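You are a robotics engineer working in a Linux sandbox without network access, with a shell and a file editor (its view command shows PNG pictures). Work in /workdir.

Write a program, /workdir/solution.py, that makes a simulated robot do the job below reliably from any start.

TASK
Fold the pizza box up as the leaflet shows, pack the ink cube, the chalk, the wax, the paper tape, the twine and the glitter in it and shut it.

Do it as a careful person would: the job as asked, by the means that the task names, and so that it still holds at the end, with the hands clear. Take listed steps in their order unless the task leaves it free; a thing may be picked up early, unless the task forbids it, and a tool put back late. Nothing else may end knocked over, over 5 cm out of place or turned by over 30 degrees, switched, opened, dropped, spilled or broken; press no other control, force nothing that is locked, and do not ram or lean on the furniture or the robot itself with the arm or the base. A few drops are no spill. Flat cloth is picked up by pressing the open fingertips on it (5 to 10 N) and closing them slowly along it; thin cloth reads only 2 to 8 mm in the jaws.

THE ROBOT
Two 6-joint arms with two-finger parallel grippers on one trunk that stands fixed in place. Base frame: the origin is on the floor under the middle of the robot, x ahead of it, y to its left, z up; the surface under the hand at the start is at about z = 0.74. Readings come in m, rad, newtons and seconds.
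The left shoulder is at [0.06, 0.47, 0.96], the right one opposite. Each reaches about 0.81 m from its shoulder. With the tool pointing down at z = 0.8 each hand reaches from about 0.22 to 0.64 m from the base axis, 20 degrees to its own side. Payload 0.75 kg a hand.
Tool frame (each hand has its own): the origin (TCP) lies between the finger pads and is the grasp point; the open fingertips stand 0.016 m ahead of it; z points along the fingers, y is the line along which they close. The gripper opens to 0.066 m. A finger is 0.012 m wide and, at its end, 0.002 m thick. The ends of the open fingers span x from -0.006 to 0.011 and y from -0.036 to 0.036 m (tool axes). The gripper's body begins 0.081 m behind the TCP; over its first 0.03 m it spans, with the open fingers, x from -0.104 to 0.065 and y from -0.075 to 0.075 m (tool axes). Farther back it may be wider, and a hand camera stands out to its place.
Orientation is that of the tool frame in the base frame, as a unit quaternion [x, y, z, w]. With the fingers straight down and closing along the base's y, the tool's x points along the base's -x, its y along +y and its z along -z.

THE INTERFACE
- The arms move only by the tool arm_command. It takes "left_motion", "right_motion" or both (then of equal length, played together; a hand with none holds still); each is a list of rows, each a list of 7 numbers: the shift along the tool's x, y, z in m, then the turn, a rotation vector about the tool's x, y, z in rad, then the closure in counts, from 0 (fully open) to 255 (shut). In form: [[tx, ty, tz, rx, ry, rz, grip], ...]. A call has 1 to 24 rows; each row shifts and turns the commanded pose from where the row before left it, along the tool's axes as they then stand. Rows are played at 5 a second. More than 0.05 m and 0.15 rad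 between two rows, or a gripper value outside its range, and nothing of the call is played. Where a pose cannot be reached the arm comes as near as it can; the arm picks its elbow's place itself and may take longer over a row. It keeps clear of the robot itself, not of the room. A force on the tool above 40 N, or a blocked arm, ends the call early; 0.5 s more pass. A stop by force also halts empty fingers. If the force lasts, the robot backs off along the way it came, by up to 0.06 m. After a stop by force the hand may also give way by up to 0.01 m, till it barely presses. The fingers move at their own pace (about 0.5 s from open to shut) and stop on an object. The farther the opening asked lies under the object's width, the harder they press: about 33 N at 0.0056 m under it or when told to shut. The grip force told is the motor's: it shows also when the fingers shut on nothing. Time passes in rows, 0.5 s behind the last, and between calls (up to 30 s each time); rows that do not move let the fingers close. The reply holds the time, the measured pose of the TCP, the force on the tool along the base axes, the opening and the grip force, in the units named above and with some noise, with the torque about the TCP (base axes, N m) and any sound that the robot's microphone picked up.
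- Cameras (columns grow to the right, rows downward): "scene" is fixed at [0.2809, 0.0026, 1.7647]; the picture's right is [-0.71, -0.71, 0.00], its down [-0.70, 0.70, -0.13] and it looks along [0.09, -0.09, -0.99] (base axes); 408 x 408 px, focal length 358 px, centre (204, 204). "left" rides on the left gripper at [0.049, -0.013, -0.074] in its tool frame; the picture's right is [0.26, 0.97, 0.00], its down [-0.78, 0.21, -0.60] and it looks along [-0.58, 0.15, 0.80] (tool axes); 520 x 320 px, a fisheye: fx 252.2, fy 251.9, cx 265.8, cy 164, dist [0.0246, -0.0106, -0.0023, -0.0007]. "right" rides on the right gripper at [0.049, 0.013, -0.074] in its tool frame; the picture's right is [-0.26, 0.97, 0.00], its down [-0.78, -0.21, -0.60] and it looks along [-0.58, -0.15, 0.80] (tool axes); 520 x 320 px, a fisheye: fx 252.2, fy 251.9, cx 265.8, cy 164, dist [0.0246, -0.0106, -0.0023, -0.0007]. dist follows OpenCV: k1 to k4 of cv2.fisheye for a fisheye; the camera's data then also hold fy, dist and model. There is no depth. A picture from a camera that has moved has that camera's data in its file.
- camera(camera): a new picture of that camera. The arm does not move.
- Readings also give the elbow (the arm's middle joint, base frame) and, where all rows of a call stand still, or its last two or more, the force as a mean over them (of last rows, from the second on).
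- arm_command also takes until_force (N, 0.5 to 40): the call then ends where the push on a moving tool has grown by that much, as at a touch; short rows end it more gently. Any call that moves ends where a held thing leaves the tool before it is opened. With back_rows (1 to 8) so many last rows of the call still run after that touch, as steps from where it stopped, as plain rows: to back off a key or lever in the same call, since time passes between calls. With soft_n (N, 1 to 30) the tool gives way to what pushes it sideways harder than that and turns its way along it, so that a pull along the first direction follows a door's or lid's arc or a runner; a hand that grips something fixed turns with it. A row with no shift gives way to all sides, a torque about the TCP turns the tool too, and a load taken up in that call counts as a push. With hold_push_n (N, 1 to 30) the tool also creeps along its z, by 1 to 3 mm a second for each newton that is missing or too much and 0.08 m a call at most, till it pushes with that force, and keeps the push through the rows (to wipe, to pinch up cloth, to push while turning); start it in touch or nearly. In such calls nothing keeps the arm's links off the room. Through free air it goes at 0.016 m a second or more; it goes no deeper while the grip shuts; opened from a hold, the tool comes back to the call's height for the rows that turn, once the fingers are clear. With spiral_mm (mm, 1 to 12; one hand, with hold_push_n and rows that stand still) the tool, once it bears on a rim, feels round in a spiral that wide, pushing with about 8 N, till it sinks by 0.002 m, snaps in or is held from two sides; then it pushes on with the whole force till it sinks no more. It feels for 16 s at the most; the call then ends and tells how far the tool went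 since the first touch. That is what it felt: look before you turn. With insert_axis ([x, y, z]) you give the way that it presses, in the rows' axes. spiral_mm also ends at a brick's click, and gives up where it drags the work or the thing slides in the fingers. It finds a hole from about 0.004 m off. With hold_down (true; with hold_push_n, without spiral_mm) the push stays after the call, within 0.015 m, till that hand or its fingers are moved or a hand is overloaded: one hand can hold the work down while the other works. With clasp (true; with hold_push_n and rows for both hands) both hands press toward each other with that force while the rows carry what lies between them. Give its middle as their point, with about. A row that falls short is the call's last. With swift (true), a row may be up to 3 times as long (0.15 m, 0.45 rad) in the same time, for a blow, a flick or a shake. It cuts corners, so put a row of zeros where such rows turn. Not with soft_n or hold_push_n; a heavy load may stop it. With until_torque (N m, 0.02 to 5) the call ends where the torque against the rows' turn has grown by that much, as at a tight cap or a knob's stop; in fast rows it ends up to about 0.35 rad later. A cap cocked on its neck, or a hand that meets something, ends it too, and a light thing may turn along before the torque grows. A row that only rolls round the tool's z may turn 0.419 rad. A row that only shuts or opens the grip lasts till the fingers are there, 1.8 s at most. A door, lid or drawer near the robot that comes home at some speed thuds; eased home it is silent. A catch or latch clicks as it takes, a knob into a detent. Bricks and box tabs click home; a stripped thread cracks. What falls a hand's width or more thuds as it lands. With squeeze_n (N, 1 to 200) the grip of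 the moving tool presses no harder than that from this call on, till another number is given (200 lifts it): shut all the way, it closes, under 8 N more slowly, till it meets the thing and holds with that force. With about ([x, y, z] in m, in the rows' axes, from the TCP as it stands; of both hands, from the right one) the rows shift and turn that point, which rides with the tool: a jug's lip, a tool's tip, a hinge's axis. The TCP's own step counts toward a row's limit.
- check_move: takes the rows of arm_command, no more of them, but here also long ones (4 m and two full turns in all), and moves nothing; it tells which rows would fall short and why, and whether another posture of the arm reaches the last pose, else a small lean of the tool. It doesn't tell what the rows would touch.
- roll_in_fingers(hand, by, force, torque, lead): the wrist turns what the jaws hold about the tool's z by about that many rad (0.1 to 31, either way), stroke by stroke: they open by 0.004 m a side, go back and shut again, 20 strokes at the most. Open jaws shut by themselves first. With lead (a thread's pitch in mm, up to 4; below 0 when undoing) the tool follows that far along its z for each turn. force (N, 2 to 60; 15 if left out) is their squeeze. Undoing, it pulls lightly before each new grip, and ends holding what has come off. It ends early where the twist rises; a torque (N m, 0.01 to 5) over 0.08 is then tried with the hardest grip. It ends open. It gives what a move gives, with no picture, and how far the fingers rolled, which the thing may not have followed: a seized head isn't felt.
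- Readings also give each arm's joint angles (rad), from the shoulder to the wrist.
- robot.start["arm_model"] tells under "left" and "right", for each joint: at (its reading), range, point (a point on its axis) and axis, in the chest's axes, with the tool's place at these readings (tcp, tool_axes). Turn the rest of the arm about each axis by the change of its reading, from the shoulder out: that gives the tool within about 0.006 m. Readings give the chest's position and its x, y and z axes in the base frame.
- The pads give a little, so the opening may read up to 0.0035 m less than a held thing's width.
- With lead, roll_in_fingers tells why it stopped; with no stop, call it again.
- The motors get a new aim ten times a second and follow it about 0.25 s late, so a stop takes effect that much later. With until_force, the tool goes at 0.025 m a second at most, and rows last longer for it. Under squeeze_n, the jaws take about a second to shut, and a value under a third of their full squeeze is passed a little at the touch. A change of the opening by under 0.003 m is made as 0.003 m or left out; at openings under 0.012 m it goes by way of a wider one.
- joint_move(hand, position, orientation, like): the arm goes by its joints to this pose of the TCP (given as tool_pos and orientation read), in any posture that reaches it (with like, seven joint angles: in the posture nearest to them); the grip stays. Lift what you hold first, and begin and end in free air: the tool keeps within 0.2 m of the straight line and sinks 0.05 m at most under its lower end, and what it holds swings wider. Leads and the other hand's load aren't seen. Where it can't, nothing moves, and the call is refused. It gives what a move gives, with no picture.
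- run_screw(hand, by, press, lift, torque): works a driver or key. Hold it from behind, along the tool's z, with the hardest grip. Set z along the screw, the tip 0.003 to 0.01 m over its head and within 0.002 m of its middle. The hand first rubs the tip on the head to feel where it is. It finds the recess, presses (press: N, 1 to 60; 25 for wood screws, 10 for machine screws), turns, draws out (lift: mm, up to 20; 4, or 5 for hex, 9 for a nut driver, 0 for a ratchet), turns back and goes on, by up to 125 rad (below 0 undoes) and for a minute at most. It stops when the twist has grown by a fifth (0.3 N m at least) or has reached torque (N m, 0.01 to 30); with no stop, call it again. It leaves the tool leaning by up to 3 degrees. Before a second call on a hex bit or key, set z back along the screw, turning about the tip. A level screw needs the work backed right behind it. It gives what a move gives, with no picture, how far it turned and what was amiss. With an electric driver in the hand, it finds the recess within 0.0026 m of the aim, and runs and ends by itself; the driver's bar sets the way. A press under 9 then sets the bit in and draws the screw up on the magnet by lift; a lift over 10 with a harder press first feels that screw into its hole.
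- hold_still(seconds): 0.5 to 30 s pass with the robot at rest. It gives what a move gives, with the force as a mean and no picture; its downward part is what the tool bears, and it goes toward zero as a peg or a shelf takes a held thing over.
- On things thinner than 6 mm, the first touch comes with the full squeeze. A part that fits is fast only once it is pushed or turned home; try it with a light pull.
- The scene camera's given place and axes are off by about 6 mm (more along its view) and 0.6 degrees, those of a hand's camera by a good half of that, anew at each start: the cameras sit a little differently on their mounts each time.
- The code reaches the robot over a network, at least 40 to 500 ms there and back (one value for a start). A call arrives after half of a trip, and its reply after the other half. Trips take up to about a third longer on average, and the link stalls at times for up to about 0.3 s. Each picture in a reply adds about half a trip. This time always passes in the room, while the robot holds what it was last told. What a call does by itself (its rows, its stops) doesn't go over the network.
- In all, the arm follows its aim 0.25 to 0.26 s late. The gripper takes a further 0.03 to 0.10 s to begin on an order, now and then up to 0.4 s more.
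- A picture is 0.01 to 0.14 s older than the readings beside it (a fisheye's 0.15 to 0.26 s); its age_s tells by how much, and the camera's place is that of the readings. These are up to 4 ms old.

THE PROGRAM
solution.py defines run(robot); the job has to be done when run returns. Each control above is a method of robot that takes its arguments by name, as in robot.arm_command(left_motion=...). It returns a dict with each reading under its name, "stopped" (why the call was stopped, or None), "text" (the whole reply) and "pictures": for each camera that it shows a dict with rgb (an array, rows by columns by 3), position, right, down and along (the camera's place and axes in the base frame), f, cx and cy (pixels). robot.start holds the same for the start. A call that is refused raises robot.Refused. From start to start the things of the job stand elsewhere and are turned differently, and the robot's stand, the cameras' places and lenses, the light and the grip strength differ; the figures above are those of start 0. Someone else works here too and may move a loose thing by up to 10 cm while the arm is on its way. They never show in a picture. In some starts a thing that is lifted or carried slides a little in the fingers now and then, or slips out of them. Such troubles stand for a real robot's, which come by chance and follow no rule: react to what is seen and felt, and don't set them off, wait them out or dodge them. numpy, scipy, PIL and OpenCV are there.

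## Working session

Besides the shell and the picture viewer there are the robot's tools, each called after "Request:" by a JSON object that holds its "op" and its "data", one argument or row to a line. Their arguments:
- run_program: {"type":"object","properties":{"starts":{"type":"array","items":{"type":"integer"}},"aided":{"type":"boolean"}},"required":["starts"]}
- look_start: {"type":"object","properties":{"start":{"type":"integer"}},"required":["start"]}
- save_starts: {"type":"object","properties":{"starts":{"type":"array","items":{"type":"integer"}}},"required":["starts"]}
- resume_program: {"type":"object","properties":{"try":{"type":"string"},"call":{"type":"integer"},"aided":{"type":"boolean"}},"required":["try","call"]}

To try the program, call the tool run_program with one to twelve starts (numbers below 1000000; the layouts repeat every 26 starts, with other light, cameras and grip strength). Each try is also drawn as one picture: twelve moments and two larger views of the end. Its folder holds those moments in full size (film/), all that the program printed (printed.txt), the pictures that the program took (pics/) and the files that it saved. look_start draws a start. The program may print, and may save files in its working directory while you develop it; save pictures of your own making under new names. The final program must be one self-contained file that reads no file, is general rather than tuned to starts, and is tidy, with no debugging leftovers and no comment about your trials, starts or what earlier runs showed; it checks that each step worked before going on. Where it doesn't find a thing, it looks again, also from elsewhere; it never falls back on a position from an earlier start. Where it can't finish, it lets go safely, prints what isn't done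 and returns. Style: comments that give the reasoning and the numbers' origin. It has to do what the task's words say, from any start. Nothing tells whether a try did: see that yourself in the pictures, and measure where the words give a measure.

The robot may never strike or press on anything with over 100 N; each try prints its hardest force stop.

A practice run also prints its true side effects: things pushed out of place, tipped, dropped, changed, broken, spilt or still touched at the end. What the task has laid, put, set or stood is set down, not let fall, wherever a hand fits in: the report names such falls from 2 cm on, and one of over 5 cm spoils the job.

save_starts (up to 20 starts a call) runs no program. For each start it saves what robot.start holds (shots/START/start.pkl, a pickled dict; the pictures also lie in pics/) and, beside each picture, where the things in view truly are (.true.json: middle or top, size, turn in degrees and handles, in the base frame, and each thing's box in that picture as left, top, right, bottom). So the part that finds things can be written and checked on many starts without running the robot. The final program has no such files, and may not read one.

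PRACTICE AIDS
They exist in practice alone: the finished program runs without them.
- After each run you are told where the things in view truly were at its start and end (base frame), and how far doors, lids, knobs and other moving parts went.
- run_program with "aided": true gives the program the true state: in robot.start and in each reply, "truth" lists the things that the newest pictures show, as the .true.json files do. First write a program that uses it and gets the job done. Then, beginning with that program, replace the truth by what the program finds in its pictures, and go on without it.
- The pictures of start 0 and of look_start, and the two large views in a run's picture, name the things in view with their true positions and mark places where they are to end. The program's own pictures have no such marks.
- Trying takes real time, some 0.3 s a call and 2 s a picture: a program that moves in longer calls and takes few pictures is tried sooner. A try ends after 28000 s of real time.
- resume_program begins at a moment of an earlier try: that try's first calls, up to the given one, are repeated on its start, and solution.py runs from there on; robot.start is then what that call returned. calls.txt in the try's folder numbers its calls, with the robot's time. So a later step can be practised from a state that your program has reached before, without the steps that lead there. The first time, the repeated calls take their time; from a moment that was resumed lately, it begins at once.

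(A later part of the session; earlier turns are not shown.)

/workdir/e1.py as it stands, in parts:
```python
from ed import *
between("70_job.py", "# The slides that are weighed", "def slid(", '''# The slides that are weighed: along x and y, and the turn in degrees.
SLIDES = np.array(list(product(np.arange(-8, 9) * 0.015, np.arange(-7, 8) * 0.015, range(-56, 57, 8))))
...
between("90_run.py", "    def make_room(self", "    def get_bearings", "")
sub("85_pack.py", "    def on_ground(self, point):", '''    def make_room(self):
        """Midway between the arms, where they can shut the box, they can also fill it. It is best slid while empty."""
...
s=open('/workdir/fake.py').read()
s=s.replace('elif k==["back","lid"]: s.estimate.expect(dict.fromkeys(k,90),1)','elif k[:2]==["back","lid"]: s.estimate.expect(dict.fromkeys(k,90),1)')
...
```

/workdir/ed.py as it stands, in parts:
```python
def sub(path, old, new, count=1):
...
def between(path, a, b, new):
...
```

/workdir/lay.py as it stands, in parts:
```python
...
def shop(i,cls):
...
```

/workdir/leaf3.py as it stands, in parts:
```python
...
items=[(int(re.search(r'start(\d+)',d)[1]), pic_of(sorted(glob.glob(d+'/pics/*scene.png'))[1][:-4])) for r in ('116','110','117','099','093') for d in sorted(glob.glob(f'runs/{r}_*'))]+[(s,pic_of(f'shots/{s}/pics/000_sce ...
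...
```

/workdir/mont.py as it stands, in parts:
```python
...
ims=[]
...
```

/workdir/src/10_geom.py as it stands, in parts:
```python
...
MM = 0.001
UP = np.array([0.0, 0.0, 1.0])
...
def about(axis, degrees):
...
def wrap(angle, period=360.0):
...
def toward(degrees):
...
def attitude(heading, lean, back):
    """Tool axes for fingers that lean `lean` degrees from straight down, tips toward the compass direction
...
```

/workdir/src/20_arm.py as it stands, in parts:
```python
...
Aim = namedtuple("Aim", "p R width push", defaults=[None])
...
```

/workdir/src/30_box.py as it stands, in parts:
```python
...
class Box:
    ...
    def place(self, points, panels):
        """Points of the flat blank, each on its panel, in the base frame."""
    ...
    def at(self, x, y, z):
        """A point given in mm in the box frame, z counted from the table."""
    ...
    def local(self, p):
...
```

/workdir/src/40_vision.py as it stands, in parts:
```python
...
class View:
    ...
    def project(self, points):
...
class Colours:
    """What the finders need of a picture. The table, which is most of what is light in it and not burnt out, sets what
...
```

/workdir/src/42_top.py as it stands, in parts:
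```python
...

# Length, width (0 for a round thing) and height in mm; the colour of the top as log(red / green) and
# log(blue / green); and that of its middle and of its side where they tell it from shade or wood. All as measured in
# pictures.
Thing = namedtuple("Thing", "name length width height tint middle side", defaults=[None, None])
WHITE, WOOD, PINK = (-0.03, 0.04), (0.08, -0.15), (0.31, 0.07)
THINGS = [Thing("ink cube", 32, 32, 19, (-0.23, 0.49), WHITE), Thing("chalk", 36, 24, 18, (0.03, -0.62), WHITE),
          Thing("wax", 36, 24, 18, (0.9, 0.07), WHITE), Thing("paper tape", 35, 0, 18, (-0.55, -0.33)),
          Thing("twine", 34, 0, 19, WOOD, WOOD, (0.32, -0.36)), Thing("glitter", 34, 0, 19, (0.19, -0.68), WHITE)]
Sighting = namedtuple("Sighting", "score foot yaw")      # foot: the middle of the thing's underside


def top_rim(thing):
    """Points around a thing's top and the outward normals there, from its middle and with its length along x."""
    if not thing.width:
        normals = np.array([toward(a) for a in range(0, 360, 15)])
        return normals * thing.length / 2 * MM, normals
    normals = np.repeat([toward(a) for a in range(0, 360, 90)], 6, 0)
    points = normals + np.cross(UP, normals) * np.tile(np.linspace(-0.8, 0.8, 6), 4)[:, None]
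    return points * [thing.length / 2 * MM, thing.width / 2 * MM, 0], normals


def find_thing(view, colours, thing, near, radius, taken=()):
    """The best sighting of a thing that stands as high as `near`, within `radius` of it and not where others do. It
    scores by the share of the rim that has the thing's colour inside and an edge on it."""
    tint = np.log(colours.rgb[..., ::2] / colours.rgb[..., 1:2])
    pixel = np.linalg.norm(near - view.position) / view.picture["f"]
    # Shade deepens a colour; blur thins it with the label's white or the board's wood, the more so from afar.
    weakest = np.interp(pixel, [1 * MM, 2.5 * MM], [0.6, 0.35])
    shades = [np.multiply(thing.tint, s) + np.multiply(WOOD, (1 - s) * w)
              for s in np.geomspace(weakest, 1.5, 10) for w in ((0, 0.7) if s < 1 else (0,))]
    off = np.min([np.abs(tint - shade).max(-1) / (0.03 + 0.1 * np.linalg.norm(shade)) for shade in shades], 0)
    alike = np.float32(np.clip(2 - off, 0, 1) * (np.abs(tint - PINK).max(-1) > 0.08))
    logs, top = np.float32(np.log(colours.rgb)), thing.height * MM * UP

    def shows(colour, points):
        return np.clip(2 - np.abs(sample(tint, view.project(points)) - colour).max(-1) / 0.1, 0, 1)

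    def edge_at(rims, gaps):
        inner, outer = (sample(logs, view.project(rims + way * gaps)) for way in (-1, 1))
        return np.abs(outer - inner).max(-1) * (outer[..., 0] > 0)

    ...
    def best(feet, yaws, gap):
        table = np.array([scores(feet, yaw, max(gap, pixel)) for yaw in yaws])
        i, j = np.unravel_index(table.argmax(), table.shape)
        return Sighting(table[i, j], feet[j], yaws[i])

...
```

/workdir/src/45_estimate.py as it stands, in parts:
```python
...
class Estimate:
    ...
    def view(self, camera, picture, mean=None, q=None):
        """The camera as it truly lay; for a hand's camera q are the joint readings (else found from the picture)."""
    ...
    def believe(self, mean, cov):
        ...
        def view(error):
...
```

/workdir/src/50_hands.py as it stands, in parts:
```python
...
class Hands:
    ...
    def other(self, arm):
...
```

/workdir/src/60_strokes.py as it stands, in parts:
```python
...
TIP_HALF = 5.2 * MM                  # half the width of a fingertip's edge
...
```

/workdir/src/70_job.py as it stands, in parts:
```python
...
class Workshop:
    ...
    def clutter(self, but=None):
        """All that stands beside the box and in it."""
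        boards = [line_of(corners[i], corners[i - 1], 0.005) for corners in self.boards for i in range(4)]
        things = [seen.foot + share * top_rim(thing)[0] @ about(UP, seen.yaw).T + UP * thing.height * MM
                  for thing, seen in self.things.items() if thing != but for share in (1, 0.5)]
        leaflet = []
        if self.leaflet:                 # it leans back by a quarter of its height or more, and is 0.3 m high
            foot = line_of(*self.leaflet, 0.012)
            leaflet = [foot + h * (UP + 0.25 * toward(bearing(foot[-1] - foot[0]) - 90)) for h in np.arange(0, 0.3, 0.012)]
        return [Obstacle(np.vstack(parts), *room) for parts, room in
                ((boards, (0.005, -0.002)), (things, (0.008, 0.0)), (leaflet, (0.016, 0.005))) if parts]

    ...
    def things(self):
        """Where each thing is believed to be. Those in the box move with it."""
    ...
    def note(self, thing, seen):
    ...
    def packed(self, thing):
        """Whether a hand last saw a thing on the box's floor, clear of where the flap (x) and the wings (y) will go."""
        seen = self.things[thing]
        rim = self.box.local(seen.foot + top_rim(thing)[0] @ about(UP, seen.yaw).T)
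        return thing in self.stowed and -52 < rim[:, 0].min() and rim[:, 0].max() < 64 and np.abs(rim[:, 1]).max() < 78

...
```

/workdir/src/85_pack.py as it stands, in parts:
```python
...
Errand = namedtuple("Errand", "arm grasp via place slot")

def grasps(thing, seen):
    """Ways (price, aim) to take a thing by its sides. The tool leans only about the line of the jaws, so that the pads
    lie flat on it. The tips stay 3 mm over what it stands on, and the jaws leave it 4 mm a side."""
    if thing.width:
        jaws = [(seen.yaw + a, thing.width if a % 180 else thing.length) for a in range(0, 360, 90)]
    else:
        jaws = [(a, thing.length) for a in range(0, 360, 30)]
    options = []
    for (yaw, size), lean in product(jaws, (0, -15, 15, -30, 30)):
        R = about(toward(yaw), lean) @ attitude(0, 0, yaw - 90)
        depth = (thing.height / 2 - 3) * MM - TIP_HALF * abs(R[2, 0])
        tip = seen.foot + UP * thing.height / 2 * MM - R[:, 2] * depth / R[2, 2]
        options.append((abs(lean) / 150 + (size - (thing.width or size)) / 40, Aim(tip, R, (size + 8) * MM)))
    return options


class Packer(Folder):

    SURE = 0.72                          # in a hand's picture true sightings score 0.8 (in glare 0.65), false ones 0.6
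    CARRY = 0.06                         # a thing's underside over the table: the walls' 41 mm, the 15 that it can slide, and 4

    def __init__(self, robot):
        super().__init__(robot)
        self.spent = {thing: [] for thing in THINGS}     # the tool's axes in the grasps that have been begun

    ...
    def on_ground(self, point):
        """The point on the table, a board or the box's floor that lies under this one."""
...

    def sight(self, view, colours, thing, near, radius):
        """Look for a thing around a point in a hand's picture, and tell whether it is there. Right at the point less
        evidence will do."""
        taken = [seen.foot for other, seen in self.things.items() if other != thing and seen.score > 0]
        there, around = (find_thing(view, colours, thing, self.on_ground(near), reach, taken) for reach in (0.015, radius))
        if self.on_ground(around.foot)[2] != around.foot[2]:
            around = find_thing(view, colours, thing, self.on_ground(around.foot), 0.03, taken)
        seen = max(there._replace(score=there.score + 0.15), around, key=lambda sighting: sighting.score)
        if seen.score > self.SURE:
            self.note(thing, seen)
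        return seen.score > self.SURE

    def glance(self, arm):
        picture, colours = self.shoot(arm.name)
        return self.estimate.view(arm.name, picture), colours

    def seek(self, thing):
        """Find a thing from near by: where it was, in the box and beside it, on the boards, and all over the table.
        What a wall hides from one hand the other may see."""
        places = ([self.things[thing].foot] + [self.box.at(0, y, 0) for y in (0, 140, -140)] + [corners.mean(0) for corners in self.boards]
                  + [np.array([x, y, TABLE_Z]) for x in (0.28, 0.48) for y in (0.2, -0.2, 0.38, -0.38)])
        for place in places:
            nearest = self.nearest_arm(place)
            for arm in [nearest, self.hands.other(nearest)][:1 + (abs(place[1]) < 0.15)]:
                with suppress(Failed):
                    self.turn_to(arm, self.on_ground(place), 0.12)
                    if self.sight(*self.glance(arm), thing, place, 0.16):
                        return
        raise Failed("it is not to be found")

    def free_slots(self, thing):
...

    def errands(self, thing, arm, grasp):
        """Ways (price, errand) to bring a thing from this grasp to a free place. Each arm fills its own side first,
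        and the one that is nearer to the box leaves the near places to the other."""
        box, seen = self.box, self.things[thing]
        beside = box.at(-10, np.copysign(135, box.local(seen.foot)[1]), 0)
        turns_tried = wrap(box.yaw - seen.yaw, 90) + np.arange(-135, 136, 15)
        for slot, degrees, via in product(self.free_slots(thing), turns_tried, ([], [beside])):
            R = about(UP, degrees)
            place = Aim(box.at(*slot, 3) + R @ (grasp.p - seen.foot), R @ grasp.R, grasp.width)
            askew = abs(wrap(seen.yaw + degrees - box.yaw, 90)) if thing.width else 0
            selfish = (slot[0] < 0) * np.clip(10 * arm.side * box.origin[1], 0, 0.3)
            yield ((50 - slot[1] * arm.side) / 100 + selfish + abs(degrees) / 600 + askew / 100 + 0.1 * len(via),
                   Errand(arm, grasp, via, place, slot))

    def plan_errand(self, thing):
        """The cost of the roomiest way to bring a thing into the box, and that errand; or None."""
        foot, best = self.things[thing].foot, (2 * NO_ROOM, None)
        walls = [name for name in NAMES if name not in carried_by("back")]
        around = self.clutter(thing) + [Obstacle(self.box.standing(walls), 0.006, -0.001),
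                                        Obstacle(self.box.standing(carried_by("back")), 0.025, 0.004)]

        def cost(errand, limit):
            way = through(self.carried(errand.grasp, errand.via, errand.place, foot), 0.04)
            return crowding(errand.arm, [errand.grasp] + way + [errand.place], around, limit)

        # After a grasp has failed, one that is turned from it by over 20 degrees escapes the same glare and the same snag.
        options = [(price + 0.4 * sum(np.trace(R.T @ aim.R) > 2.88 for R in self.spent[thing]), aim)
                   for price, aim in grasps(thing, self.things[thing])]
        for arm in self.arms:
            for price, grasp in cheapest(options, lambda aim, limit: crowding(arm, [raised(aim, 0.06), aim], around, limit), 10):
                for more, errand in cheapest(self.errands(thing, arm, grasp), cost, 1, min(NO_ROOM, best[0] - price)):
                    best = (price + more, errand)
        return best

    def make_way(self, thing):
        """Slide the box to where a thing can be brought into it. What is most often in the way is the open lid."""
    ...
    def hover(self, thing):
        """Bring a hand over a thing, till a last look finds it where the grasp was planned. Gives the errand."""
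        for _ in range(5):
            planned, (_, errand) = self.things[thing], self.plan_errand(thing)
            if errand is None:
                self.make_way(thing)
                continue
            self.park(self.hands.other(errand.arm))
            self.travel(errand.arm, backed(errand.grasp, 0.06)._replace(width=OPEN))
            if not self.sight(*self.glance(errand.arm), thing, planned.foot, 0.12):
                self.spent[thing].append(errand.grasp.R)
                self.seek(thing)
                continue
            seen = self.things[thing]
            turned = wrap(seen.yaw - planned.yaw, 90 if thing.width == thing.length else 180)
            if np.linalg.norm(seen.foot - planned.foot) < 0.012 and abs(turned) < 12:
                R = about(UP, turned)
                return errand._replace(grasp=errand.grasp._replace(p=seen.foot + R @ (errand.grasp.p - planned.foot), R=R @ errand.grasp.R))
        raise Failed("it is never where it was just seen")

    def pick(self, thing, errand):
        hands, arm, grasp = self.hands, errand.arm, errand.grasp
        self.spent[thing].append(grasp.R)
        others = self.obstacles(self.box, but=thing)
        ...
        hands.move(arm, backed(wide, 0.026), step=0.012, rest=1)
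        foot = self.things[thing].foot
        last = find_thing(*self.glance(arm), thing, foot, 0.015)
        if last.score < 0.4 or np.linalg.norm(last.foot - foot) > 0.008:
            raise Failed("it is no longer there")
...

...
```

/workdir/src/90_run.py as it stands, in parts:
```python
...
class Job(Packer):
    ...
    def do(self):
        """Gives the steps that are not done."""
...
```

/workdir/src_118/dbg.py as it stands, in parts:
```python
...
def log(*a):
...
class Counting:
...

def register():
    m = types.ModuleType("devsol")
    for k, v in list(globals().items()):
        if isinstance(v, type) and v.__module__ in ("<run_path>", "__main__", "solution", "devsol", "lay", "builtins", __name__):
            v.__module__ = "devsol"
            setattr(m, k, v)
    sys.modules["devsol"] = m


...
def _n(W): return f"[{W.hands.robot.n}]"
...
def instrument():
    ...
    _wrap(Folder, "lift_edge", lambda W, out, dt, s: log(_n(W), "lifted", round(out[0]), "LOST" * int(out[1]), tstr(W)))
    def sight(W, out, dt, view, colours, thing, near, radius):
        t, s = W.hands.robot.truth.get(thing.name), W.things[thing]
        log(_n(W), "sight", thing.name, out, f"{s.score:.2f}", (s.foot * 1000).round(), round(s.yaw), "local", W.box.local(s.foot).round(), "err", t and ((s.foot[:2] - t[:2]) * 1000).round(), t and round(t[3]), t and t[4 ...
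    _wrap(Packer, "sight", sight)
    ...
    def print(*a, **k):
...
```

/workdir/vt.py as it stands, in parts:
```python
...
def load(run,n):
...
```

```bash
cd /workdir; grep -E "DROPPED|!!" runs/121_start83/log.txt; P=runs/121_start83/pics; ls $P/*.png | sed 's/.*\///' | tr '\n' ' '; python3 mont.py v/121.png 1.0 3 0 $(ls $P/*.png | tail -9)
```

```text
DROPPED ink cube 0 (0.314, 0.058, 0.759, 180.0, 90)
   !! call 471 arm_command stopped: stopped in row 7 (left hand): the held thing left the tool; the commanded pose is now the measured one
DROPPED wax -7 (0.365, 0.045, 0.752, -2.0, 180)
DROPPED paper tape 0 (0.334, -0.075, 0.761, 170.0, 90)
DROPPED twine 8 (0.318, -0.097, 0.757, 171.0, 90)
DROPPED glitter -6 (0.292, -0.037, 0.752, -98.0, 180)
507_left.png 509_left.png 511_left.png 516_left.png 518_left.png 520_left.png 522_left.png 528_left.png 530_left.png 537_left.png 541_right.png 543_right.png 548_right.png 550_right.png 552_right.png 557_right.png 559_right.png 561_right.png 567_right.png 
```

View /workdir/v/121.png

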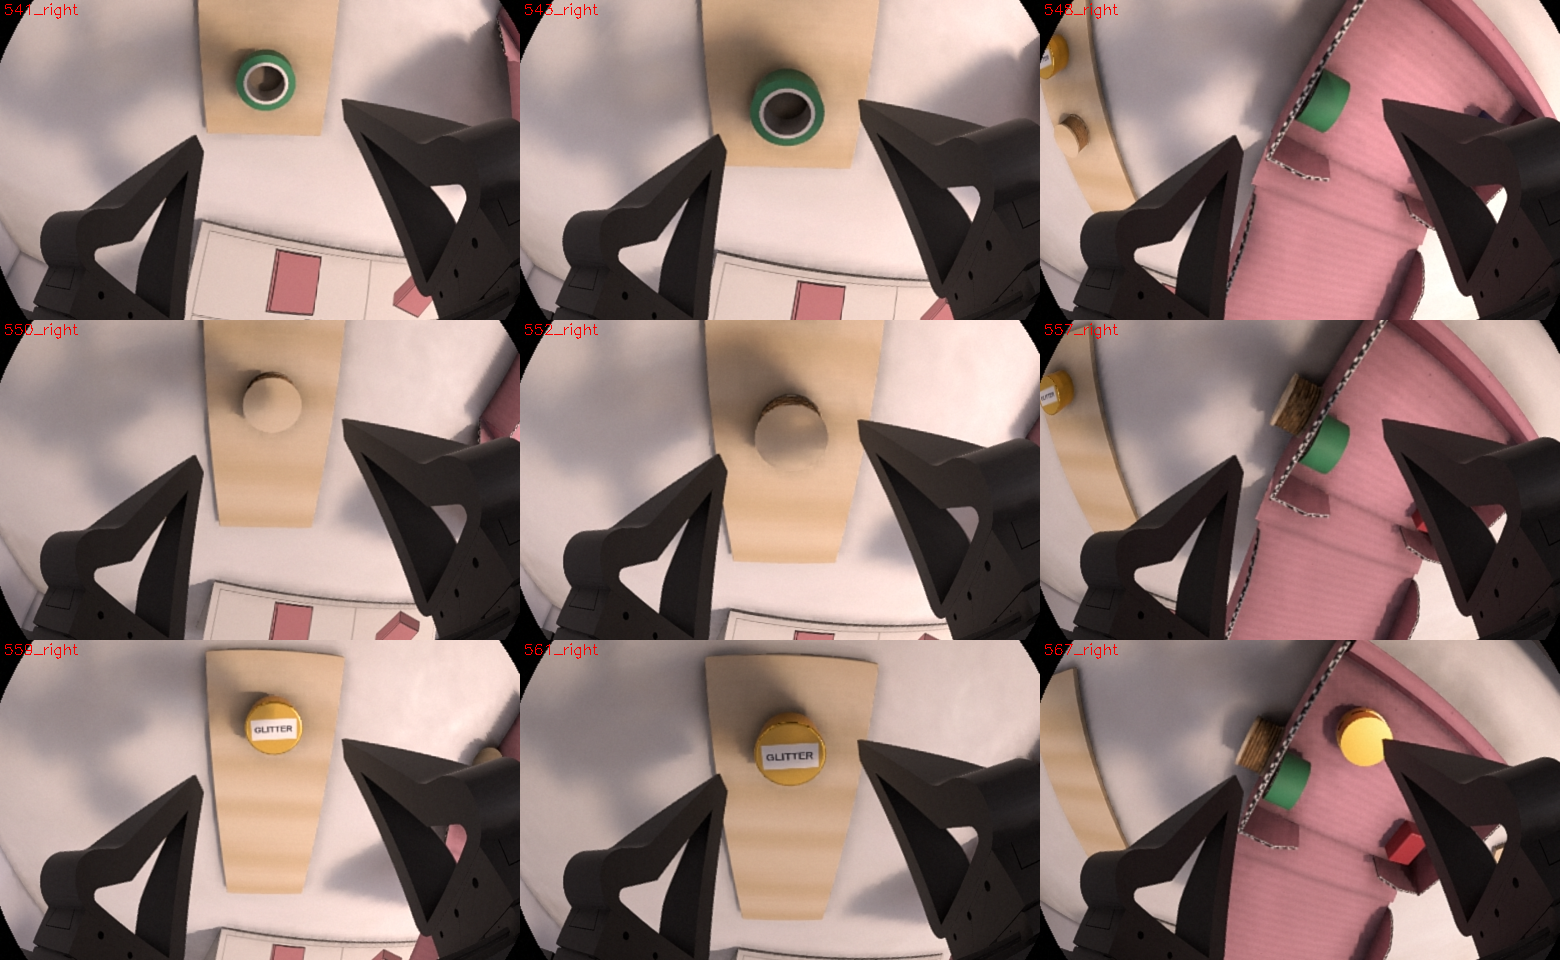

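```bash
cd /workdir; grep -H "held thing left" runs/*/printed.txt | sed 's/runs.//; s/.printed.txt//' | cut -c1-120; echo; grep -l "folded, packed" runs/*/printed.txt | wc -l; grep -h "^pack" runs/*/printed.txt | sed -E 's/pack the [a-z ]*: //; s/[0-9]+/N/' | sort | uniq -c | sort -rn; cat src/50_hands.py
```

```text
050_start0:   !! call 191 arm_command stopped: stopped in row 4 (left hand): the held thing left the tool; the commanded
050_start0:devsol.Failed: the move was stopped: stopped in row 4 (left hand): the held thing left the tool; the commande
052_start0:   !! call 198 arm_command stopped: stopped in row 3 (left hand): the held thing left the tool; the commanded
054_start0:   !! call 194 arm_command stopped: stopped in row 4 (left hand): the held thing left the tool; the commanded
056_start0:   !! call 192 arm_command stopped: stopped in row 4 (left hand): the held thing left the tool; the commanded
056_start0:   !! call 193 arm_command stopped: stopped in row 3 (left hand): the held thing left the tool; the commanded
056_start0:   !! call 194 arm_command stopped: stopped in row 5 (left hand): the held thing left the tool; the commanded
056_start0:   !! call 195 arm_command stopped: stopped in row 1 (left hand): the held thing left the tool; the commanded
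056_start0:devsol.Slipped: the move was stopped: stopped in row 1 (left hand): the held thing left the tool; the command
077_start1:roll the front wall over and lock it: stopped in row 6 (right hand): the held thing left the tool
098_start41:raise the front wall: stopped in row 14 (left hand): the held thing left the tool
116_start66:pack the chalk: stopped in row 11 (left hand): the held thing left the tool
118_start76:pack the chalk: stopped in row 7 (left hand): the held thing left the tool
118_start83:pack the ink cube: stopped in row 11 (left hand): the held thing left the tool
121_start83:pack the chalk: stopped in row 7 (left hand): the held thing left the tool

80
     11 it is not to be found
      9 it is never where it was just seen
      6 it is no longer there
      5 dropped
      4 stopped in row N (left hand): the held thing left the tool
      3 the box is not to be made out
      1 the left hand does not make out the box
      1 the fingers did not get it
      1 the box is not to be seen
      1 not as it should be yet
      1 no hand can bring it into the box
      1 a finger has landed on it


# ---------------------------------------------------------------- moving

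def line(start, end, step=0.03):
    """Aims on the straight way from one aim to another, the last included."""
    rotation = turn_of(end.R @ start.R.T)
    count = int(max(np.linalg.norm(end.p - start.p) / step, np.linalg.norm(rotation) / 0.12)) + 1
    return [Aim(start.p + (end.p - start.p) * s, turn(rotation * s) @ start.R,
                start.width + (end.width - start.width) * s, end.push) for s in np.arange(1, count + 1) / count]


def swing(arm, start, end):
    """Aims on the way that turns each joint evenly from one aim to another."""
    (a, b), _ = arm.chain.solve(np.array([start.p, end.p]), np.array([start.R, end.R]))
    count = int(np.abs(b - a).max() / 0.11) + 1
    places, axes, _, _ = arm.chain.links(np.linspace(a, b, count + 1)[1:])
    return [Aim(p, R, end.width) for p, R in zip(places, axes)]


def raised(aim, height):
    return Aim(aim.p + UP * height, aim.R, aim.width)


def backed(aim, distance):
    return Aim(aim.p - aim.R[:, 2] * distance, aim.R, aim.width)


def staying(push):
    """The aim of a hand that stays where it is and only changes its push."""
    return Aim(None, None, None, push)


def through(aims, step=0.03):
    """Aims on the straight ways from each of these aims to the next."""
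    return [aim for start, end in zip(aims, aims[1:]) for aim in line(start, end, step)]


class Hands:
    """Both arms and the robot that moves them."""

    def __init__(self, robot):
        self.robot = robot
        self.arms = {name: Arm(name, robot.start) for name in ("left", "right")}
        self.left, self.right = self.arms["left"], self.arms["right"]
        self.heard = ""

    def other(self, arm):
        return self.right if arm is self.left else self.left

    def take(self, reply):
        for arm in self.arms.values():
            arm.read(reply)
        self.heard += reply.get("heard") or ""
        return reply

    def jump(self, arm, aim):
        """Go to an aim in free air by the robot's own planner. This also sets the command to a known pose."""
        arm.restart(arm.solve([aim])[0][0] - arm.offset)
        at, axes, _, _ = arm.chain.links(arm.command, np.zeros(3))
        self.take(self.robot.joint_move(hand=arm.name, position=at.tolist(),
                                        orientation=Rotation.from_matrix(axes).as_quat().tolist(),
                                        like=np.insert(arm.command, 2, 0.0).tolist()))
        arm.in_step = True

    def follow(self, paths, rest=0, **options):
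        """Play a list of aims for one or both arms together, one a row, then `rest` rows that stand still."""
        commands = {arm: arm.commands(aims) for arm, aims in paths.items()}
        rows = []
        for i in range(max(map(len, commands.values())) + rest):
            due = {arm: c[min(i, len(c) - 1)] for arm, c in commands.items()}
            sizes = [np.linalg.norm(arm.step(q), axis=1) / [0.045, 0.135] for arm, (q, _) in due.items()]
            for left in range(int(np.max(sizes)) + 1, 0, -1):
                rows.append({arm: (arm.row(arm.command + (q - arm.command) / left, width), arm.command) for arm, (q, width) in due.items()})
        for i in range(0, len(rows), 24):
            motions = {arm.name + "_motion": [row[arm][0] for row in rows[i:i + 24]] for arm in paths}
            reply = self.take(self.robot.arm_command(**motions, **options))
            if reply["stopped"]:
                self.start_anew()
                raise (Slipped if "left the tool" in reply["stopped"] else Failed)(reply["stopped"].split(";")[0])
            short = re.search(r"(\w+ hand) out of reach.*?row (\d+)", reply["text"])
            if short:                                # that row was the last one played
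                for arm, (_, command) in rows[i + int(short[2]) - 1].items():
                    arm.set_out(arm.now)
                    arm.command, arm.in_step = command, False
                raise FellShort(f"the {short[1]} fell short")

    def start_anew(self):
        """After a stop the robot has dropped both commands, and goes on from about where the hands are."""
        for arm in self.arms.values():
            arm.restart(arm.q)

    def rub(self, paths, rest=0, **options):
        """Play aims along which card may come between the pads and leave them again. The robot takes that for a slip
        and ends the call, so the calls are kept short."""
        count = max(map(len, paths.values()))
        for i in range(0, count, 4):
            with suppress(Slipped):
                self.follow({arm: aims[i:i + 4] for arm, aims in paths.items()}, rest * (i + 4 >= count), **options)

    def move(self, arm, *aims, step=0.03, **options):
        """Go straight from aim to aim."""
        self.follow({arm: through([arm.goal, *aims], step)}, **options)

    def wait(self, seconds):
        self.take(self.robot.hold_still(seconds=seconds))

    def picture(self, camera):
        return self.robot.camera(camera=camera)["pictures"][camera]
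```

```bash
cd /workdir; python3 - <<'E'
from ed import *
between('42_top.py','# Length, width (0 for a round thing)','def find_thing(','''# Length, width (0 for a round thing) and height in mm; the colour of the top as log(red / green) and
# log(blue / green); and that of its middle and of its side where they tell it from shade or wood. All as measured in
# pictures. A round thing that stands on edge rolls.
Thing = namedtuple("Thing", "name length width height tint middle side rolls", defaults=[None, None, False])
WHITE, WOOD, PINK = (-0.03, 0.04), (0.08, -0.15), (0.31, 0.07)
THINGS = [Thing("ink cube", 32, 32, 19, (-0.23, 0.49), WHITE), Thing("chalk", 36, 24, 18, (0.03, -0.62), WHITE),
          Thing("wax", 36, 24, 18, (0.9, 0.07), WHITE), Thing("paper tape", 35, 0, 18, (-0.55, -0.33)),
          Thing("twine", 34, 0, 19, WOOD, WOOD, (0.32, -0.36)), Thing("glitter", 34, 0, 19, (0.19, -0.68), WHITE)]
Sighting = namedtuple("Sighting", "score foot yaw shape")      # foot: the middle of the underside; shape: see tumbled


def tumbled(thing):
    """The other shapes that a thing can show after a fall: upside down, where it has no label, and on edge."""
    across = thing.width or thing.length
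    edges = [Thing(thing.name, length, thing.height, height, thing.side or thing.tint, rolls=not thing.width)
             for length, height in {(thing.length, across), (across, thing.length)}]
    return edges + [thing._replace(middle=None)] * (thing.middle == WHITE)


def on_edge(shape):
    return shape.height > shape.width > 0


def top_rim(shape):
    """Points around a shape's top and the outward normals there, from the top's middle and with the length along x."""
    half = shape.length / 2 * MM
    if not shape.width:
        normals = np.array([toward(a) for a in range(0, 360, 15)])
        return normals * half, normals
    normals = np.repeat([toward(a) for a in range(0, 360, 90)], 6, 0)
    points = normals + np.cross(UP, normals) * np.tile(np.linspace(-0.8, 0.8, 6), 4)[:, None]
    points[:, 2] = np.sqrt(np.maximum(0, 1 - points[:, 0] ** 2)) - 1
    return points * [half, shape.width / 2 * MM, half * shape.rolls], normals


def rim_of(seen):
    return top_rim(seen.shape)[0] @ about(UP, seen.yaw).T


''')
sub('42_top.py','return Sighting(table[i, j], feet[j], yaws[i])','return Sighting(table[i, j], feet[j], yaws[i], thing)')
sub('70_job.py','''        things = [seen.foot + share * top_rim(thing)[0] @ about(UP, seen.yaw).T + UP * thing.height * MM
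''','''        things = [seen.foot + share * rim_of(seen) + UP * seen.shape.height * MM
''')
sub('70_job.py','''        rim = self.box.local(seen.foot + top_rim(thing)[0] @ about(UP, seen.yaw).T)''','''        rim = self.box.local(seen.foot + rim_of(seen))''')
between('85_pack.py','def grasps(','class Packer','''def grasps(seen):
    """Ways (price, aim) to take a thing by its sides. The tool leans only about the line of the jaws, so that the pads
    lie flat on it. The tips go 6 mm below its middle, which keeps them 3 mm over what it stands on, and the jaws leave
    it 4 mm a side."""
    shape, options = seen.shape, []
    if shape.width:
        jaws = [(seen.yaw + a, shape.width if a % 180 else shape.length) for a in range(0, 360, 180 if on_edge(shape) else 90)]
    else:
        jaws = [(a, shape.length) for a in range(0, 360, 30)]
    for (yaw, size), lean in product(jaws, (0, -15, 15, -30, 30)):
        R = about(toward(yaw), lean) @ attitude(0, 0, yaw - 90)
        tip = seen.foot + UP * shape.height / 2 * MM - R[:, 2] * (6 * MM - TIP_HALF * abs(R[2, 0])) / R[2, 2]
        options.append((abs(lean) / 150 + (size - min(size for _, size in jaws)) / 40, Aim(tip, R, (size + 8) * MM)))
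    return options


''')
between('85_pack.py','    def sight(self','    def glance(','''    def sight(self, view, colours, thing, near, radius, any_shape=False):
        """Look for a thing around a point in a hand's picture, and tell whether it is there. Right at the point less
        evidence will do. A tumbled shape has to fit clearly better than the upright one."""
        taken = [seen.foot for other, seen in self.things.items() if other != thing and seen.score > 0]
        shapes, found = [thing] + tumbled(thing) if any_shape else [self.things[thing].shape], []
        for shape in shapes:
            there, around = (find_thing(view, colours, shape, self.on_ground(near), reach, taken) for reach in (0.015, radius))
            if self.on_ground(around.foot)[2] != around.foot[2]:
                around = find_thing(view, colours, shape, self.on_ground(around.foot), 0.03, taken)
            found += [there._replace(score=there.score + 0.15 * (shape == self.things[thing].shape)), around]
        seen = max(found, key=lambda sighting: sighting.score + 0.1 * (sighting.shape == thing))
        if seen.score > self.SURE:
            self.note(thing, seen)
        return seen.score > self.SURE

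''')
sub('85_pack.py','if self.sight(*self.glance(arm), thing, place, 0.16):','if self.sight(*self.glance(arm), thing, place, 0.16, any_shape=True):')
between('85_pack.py','    def errands(','    def plan_errand(','''    def errands(self, thing, arm, grasp):
        """Ways (price, errand) to bring a thing from this grasp to a free place. Each arm fills its own side first,
        and the one that is nearer to the box leaves the near places to the other. A thing on edge is set down aslant,
        so that it tips onto its face; that moves it by a centimetre."""
        box, seen = self.box, self.things[thing]
        shape, beside = seen.shape, box.at(-10, np.copysign(135, box.local(seen.foot)[1]), 0)
        held = grasp.p - seen.foot - UP * shape.height / 2 * MM
        turns_tried, tilts = wrap(box.yaw - seen.yaw, 90) + np.arange(-135, 136, 15), (-45, 45) if on_edge(shape) else (0,)
        for slot, degrees, tilt, via in product(self.free_slots(thing), turns_tried, tilts, ([], [beside])):
            R = about(UP, degrees) @ about(grasp.R[:, 1], tilt)
            middle = box.at(*slot, 3 + (shape.height + shape.width * bool(tilt)) * R[2, 2] / 2) - R[:, 2] * [0.016, 0.016, 0]
            askew = abs(wrap(seen.yaw + degrees - box.yaw, 90)) if thing.width else 0
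            selfish = (slot[0] < 0) * np.clip(10 * arm.side * box.origin[1], 0, 0.3)
            yield ((50 - slot[1] * arm.side) / 100 + selfish + abs(degrees) / 600 + askew / 100 + 0.1 * len(via),
                   Errand(arm, grasp, via, Aim(middle + R @ held, R @ grasp.R, grasp.width), slot))

''')
sub('85_pack.py','grasps(thing, self.things[thing])]','grasps(self.things[thing])]')
sub('85_pack.py','''            if errand is None:
                self.make_way(thing)
                continue
''','''            if errand is None:
                with suppress(Failed):                   # it may not be quite where it is believed
                    self.seek(thing)
                if self.plan_errand(thing)[1] is None:
                    self.make_way(thing)
                continue
''')
sub('85_pack.py','90 if thing.width == thing.length else 180)','90 if seen.shape.width == seen.shape.length else 180)')
sub('85_pack.py','''        foot = self.things[thing].foot
        last = find_thing(*self.glance(arm), thing, foot, 0.015)
        if last.score < 0.4 or np.linalg.norm(last.foot - foot) > 0.008:''','''        seen = self.things[thing]
        last = find_thing(*self.glance(arm), seen.shape, seen.foot, 0.015)
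        if last.score < 0.4 or np.linalg.norm(last.foot - seen.foot) > 0.008:''')
sub('dbg.py','def sight(W, out, dt, view, colours, thing, near, radius):','def sight(W, out, dt, view, colours, thing, near, radius, **k):')
sub('dbg.py','''log(_n(W), "sight", thing.name, out,''','''log(_n(W), "sight", thing.name, "" if s.shape == thing else s.shape[1:4], out,''')
sub('dbg.py','''    register()
    robot.n, job = pickle.load(open(path, "rb"))
''','''    register()
    Sighting.__new__.__defaults__ = (None,)
    robot.n, job = pickle.load(open(path, "rb"))
    for d in (job.loose, job.stowed):
        for k, v in d.items(): d[k] = v._replace(shape=v.shape or k)
    job.__dict__.setdefault("spent", {thing: [] for thing in THINGS})
''')
E
sed -i 's/W.loose\[t\]=Sighting(1,np.array(\[\*T\[t.name\]\[.centre.\]\[:2\],0.748\]),T\[t.name\]\[.yaw.\])/W.loose[t]=Sighting(1,np.array([*T[t.name]["centre"][:2],0.748]),T[t.name]["yaw"],t)/' lay.py; grep -n Sighting lay.py fake.py
cat > tum.py <<'E'
from lay import *
import sys
run=sys.argv[1]
W=shop(int(run.split('start')[1])%26,Job); E=W.estimate
casts={"left":[],"right":[],"scene":[]}
for f in sorted(glob.glob(f'runs/{run}/cam*.pkl')):
    cam,pic,known,truth,mean,cov=pickle.load(open(f,'rb'))
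    C=Colours(pic,casts[cam])
    if cam=='scene': continue
    E.believe(mean,cov); v=E.view(cam,pic)
    for t in THINGS:
        if t.name in truth and truth[t.name][4]>5:
            tr=truth[t.name]; near=W.on_ground(np.array(tr[:3]))
            uv=v.project(np.array(tr[:3]))
            if not(20<uv[0]<500 and 10<uv[1]<300): continue
            out=[find_thing(v,C,s,near,0.05) for s in [t]+tumbled(t)]
            print(f[-8:-4],t.name,'tilt',tr[4],'yaw',tr[3],uv.round(),[(s.shape[1:4],round(float(s.score),2),(1000*(s.foot-near))[:2].round().tolist(),round(s.yaw)) for s in out])
E
export OMP_NUM_THREADS=1; python3 tum.py 121_start83
```

```text
lay.py:22:        for t in trio: W.loose[t]=Sighting(1,np.array([*T[t.name]["centre"][:2],0.748]),T[t.name]["yaw"],t)
fake.py:37:        if r==0.05: s.note(thing,Sighting(1,near,s.box.yaw))
0462 ink cube tilt 90 yaw 180.0 [232. 121.] [((32, 32, 19), 0.44, [9.0, -3.0], 78), ((32, 19, 32), 0.57, [7.0, -7.0], -4), ((32, 32, 19), 0.47, [8.0, -4.0], 86)]
0466 ink cube tilt 90 yaw 180.0 [ 36. 134.] [((32, 32, 19), 0.0, [-54.0, -54.0], -12), ((32, 19, 32), 0.0, [-54.0, -54.0], -12), ((32, 32, 19), 0.0, [-54.0, -54.0], -12)]
0482 wax tilt 180 yaw -2.0 [220.  26.] [((36, 24, 18), 0.49, [7.0, -2.0], -2), ((24, 18, 36), 0.96, [5.0, 4.0], 98), ((36, 18, 24), 0.97, [5.0, -1.0], -8), ((36, 24, 18), 0.99, [7.0, -2.0], -2)]
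0493 ink cube tilt 90 yaw 144.0 [454. 131.] [((32, 32, 19), 0.0, [-54.0, -54.0], -12), ((32, 19, 32), 0.0, [-54.0, -54.0], -12), ((32, 32, 19), 0.0, [-54.0, -54.0], -12)]
0493 wax tilt 180 yaw -2.0 [405. 171.] [((36, 24, 18), 0.28, [14.0, 50.0], 15), ((24, 18, 36), 0.65, [-11.0, 25.0], 75), ((36, 18, 24), 0.51, [-6.0, 38.0], 76), ((36, 24, 18), 0.45, [-5.0, 47.0], 72)]
0493 paper tape tilt 90 yaw 170.0 [287.  90.] [((35, 0, 18), 0.57, [10.0, 7.0], 0), ((35, 18, 35), 0.97, [7.0, -1.0], 171)]
0502 ink cube tilt 90 yaw 145.0 [448. 148.] [((32, 32, 19), 0.0, [-54.0, -54.0], -12), ((32, 19, 32), 0.0, [-54.0, -54.0], -12), ((32, 32, 19), 0.0, [-54.0, -54.0], -12)]
0502 wax tilt 180 yaw -2.0 [400. 185.] [((36, 24, 18), 0.3, [4.0, -10.0], 160), ((24, 18, 36), 0.77, [17.0, -24.0], 46), ((36, 18, 24), 0.67, [28.0, -10.0], 48), ((36, 24, 18), 0.56, [32.0, -8.0], 46)]
0502 paper tape tilt 90 yaw 170.0 [289. 114.] [((35, 0, 18), 0.64, [10.0, -3.0], 0), ((35, 18, 35), 0.92, [6.0, -2.0], 166)]
0502 twine tilt 90 yaw 171.0 [262.  77.] [((34, 0, 19), 0.15, [25.0, 1.0], 0), ((34, 19, 34), 0.92, [5.0, -1.0], 172)]
0504 paper tape tilt 90 yaw 170.0 [499. 149.] [((35, 0, 18), 0.0, [-54.0, -54.0], 0), ((35, 18, 35), 0.0, [-54.0, -54.0], -12)]
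0504 twine tilt 90 yaw 171.0 [494. 126.] [((34, 0, 19), 0.24, [1.0, -17.0], 0), ((34, 19, 34), 0.31, [-10.0, -40.0], 57)]
0511 ink cube tilt 90 yaw 144.0 [420. 161.] [((32, 32, 19), 0.0, [-54.0, -54.0], -12), ((32, 19, 32), 0.0, [-54.0, -54.0], -12), ((32, 32, 19), 0.0, [-54.0, -54.0], -12)]
0511 wax tilt 180 yaw -2.0 [372. 197.] [((36, 24, 18), 0.48, [9.0, -4.0], 15), ((24, 18, 36), 0.94, [4.0, -12.0], 10), ((36, 18, 24), 0.95, [11.0, -3.0], 4), ((36, 24, 18), 0.96, [9.0, -4.0], 15)]
0511 paper tape tilt 90 yaw 170.0 [252. 132.] [((35, 0, 18), 0.6, [12.0, -5.0], 0), ((35, 18, 35), 0.89, [7.0, -1.0], 170)]
0511 twine tilt 90 yaw 171.0 [224.  97.] [((34, 0, 19), 0.15, [19.0, 4.0], 0), ((34, 19, 34), 0.89, [6.0, -1.0], 172)]
0511 glitter tilt 180 yaw -98.0 [329.  87.] [((34, 0, 19), 0.42, [7.0, -1.0], 0), ((34, 19, 34), 0.74, [7.0, -2.0], 12), ((34, 0, 19), 0.83, [7.0, -1.0], 0)]
```

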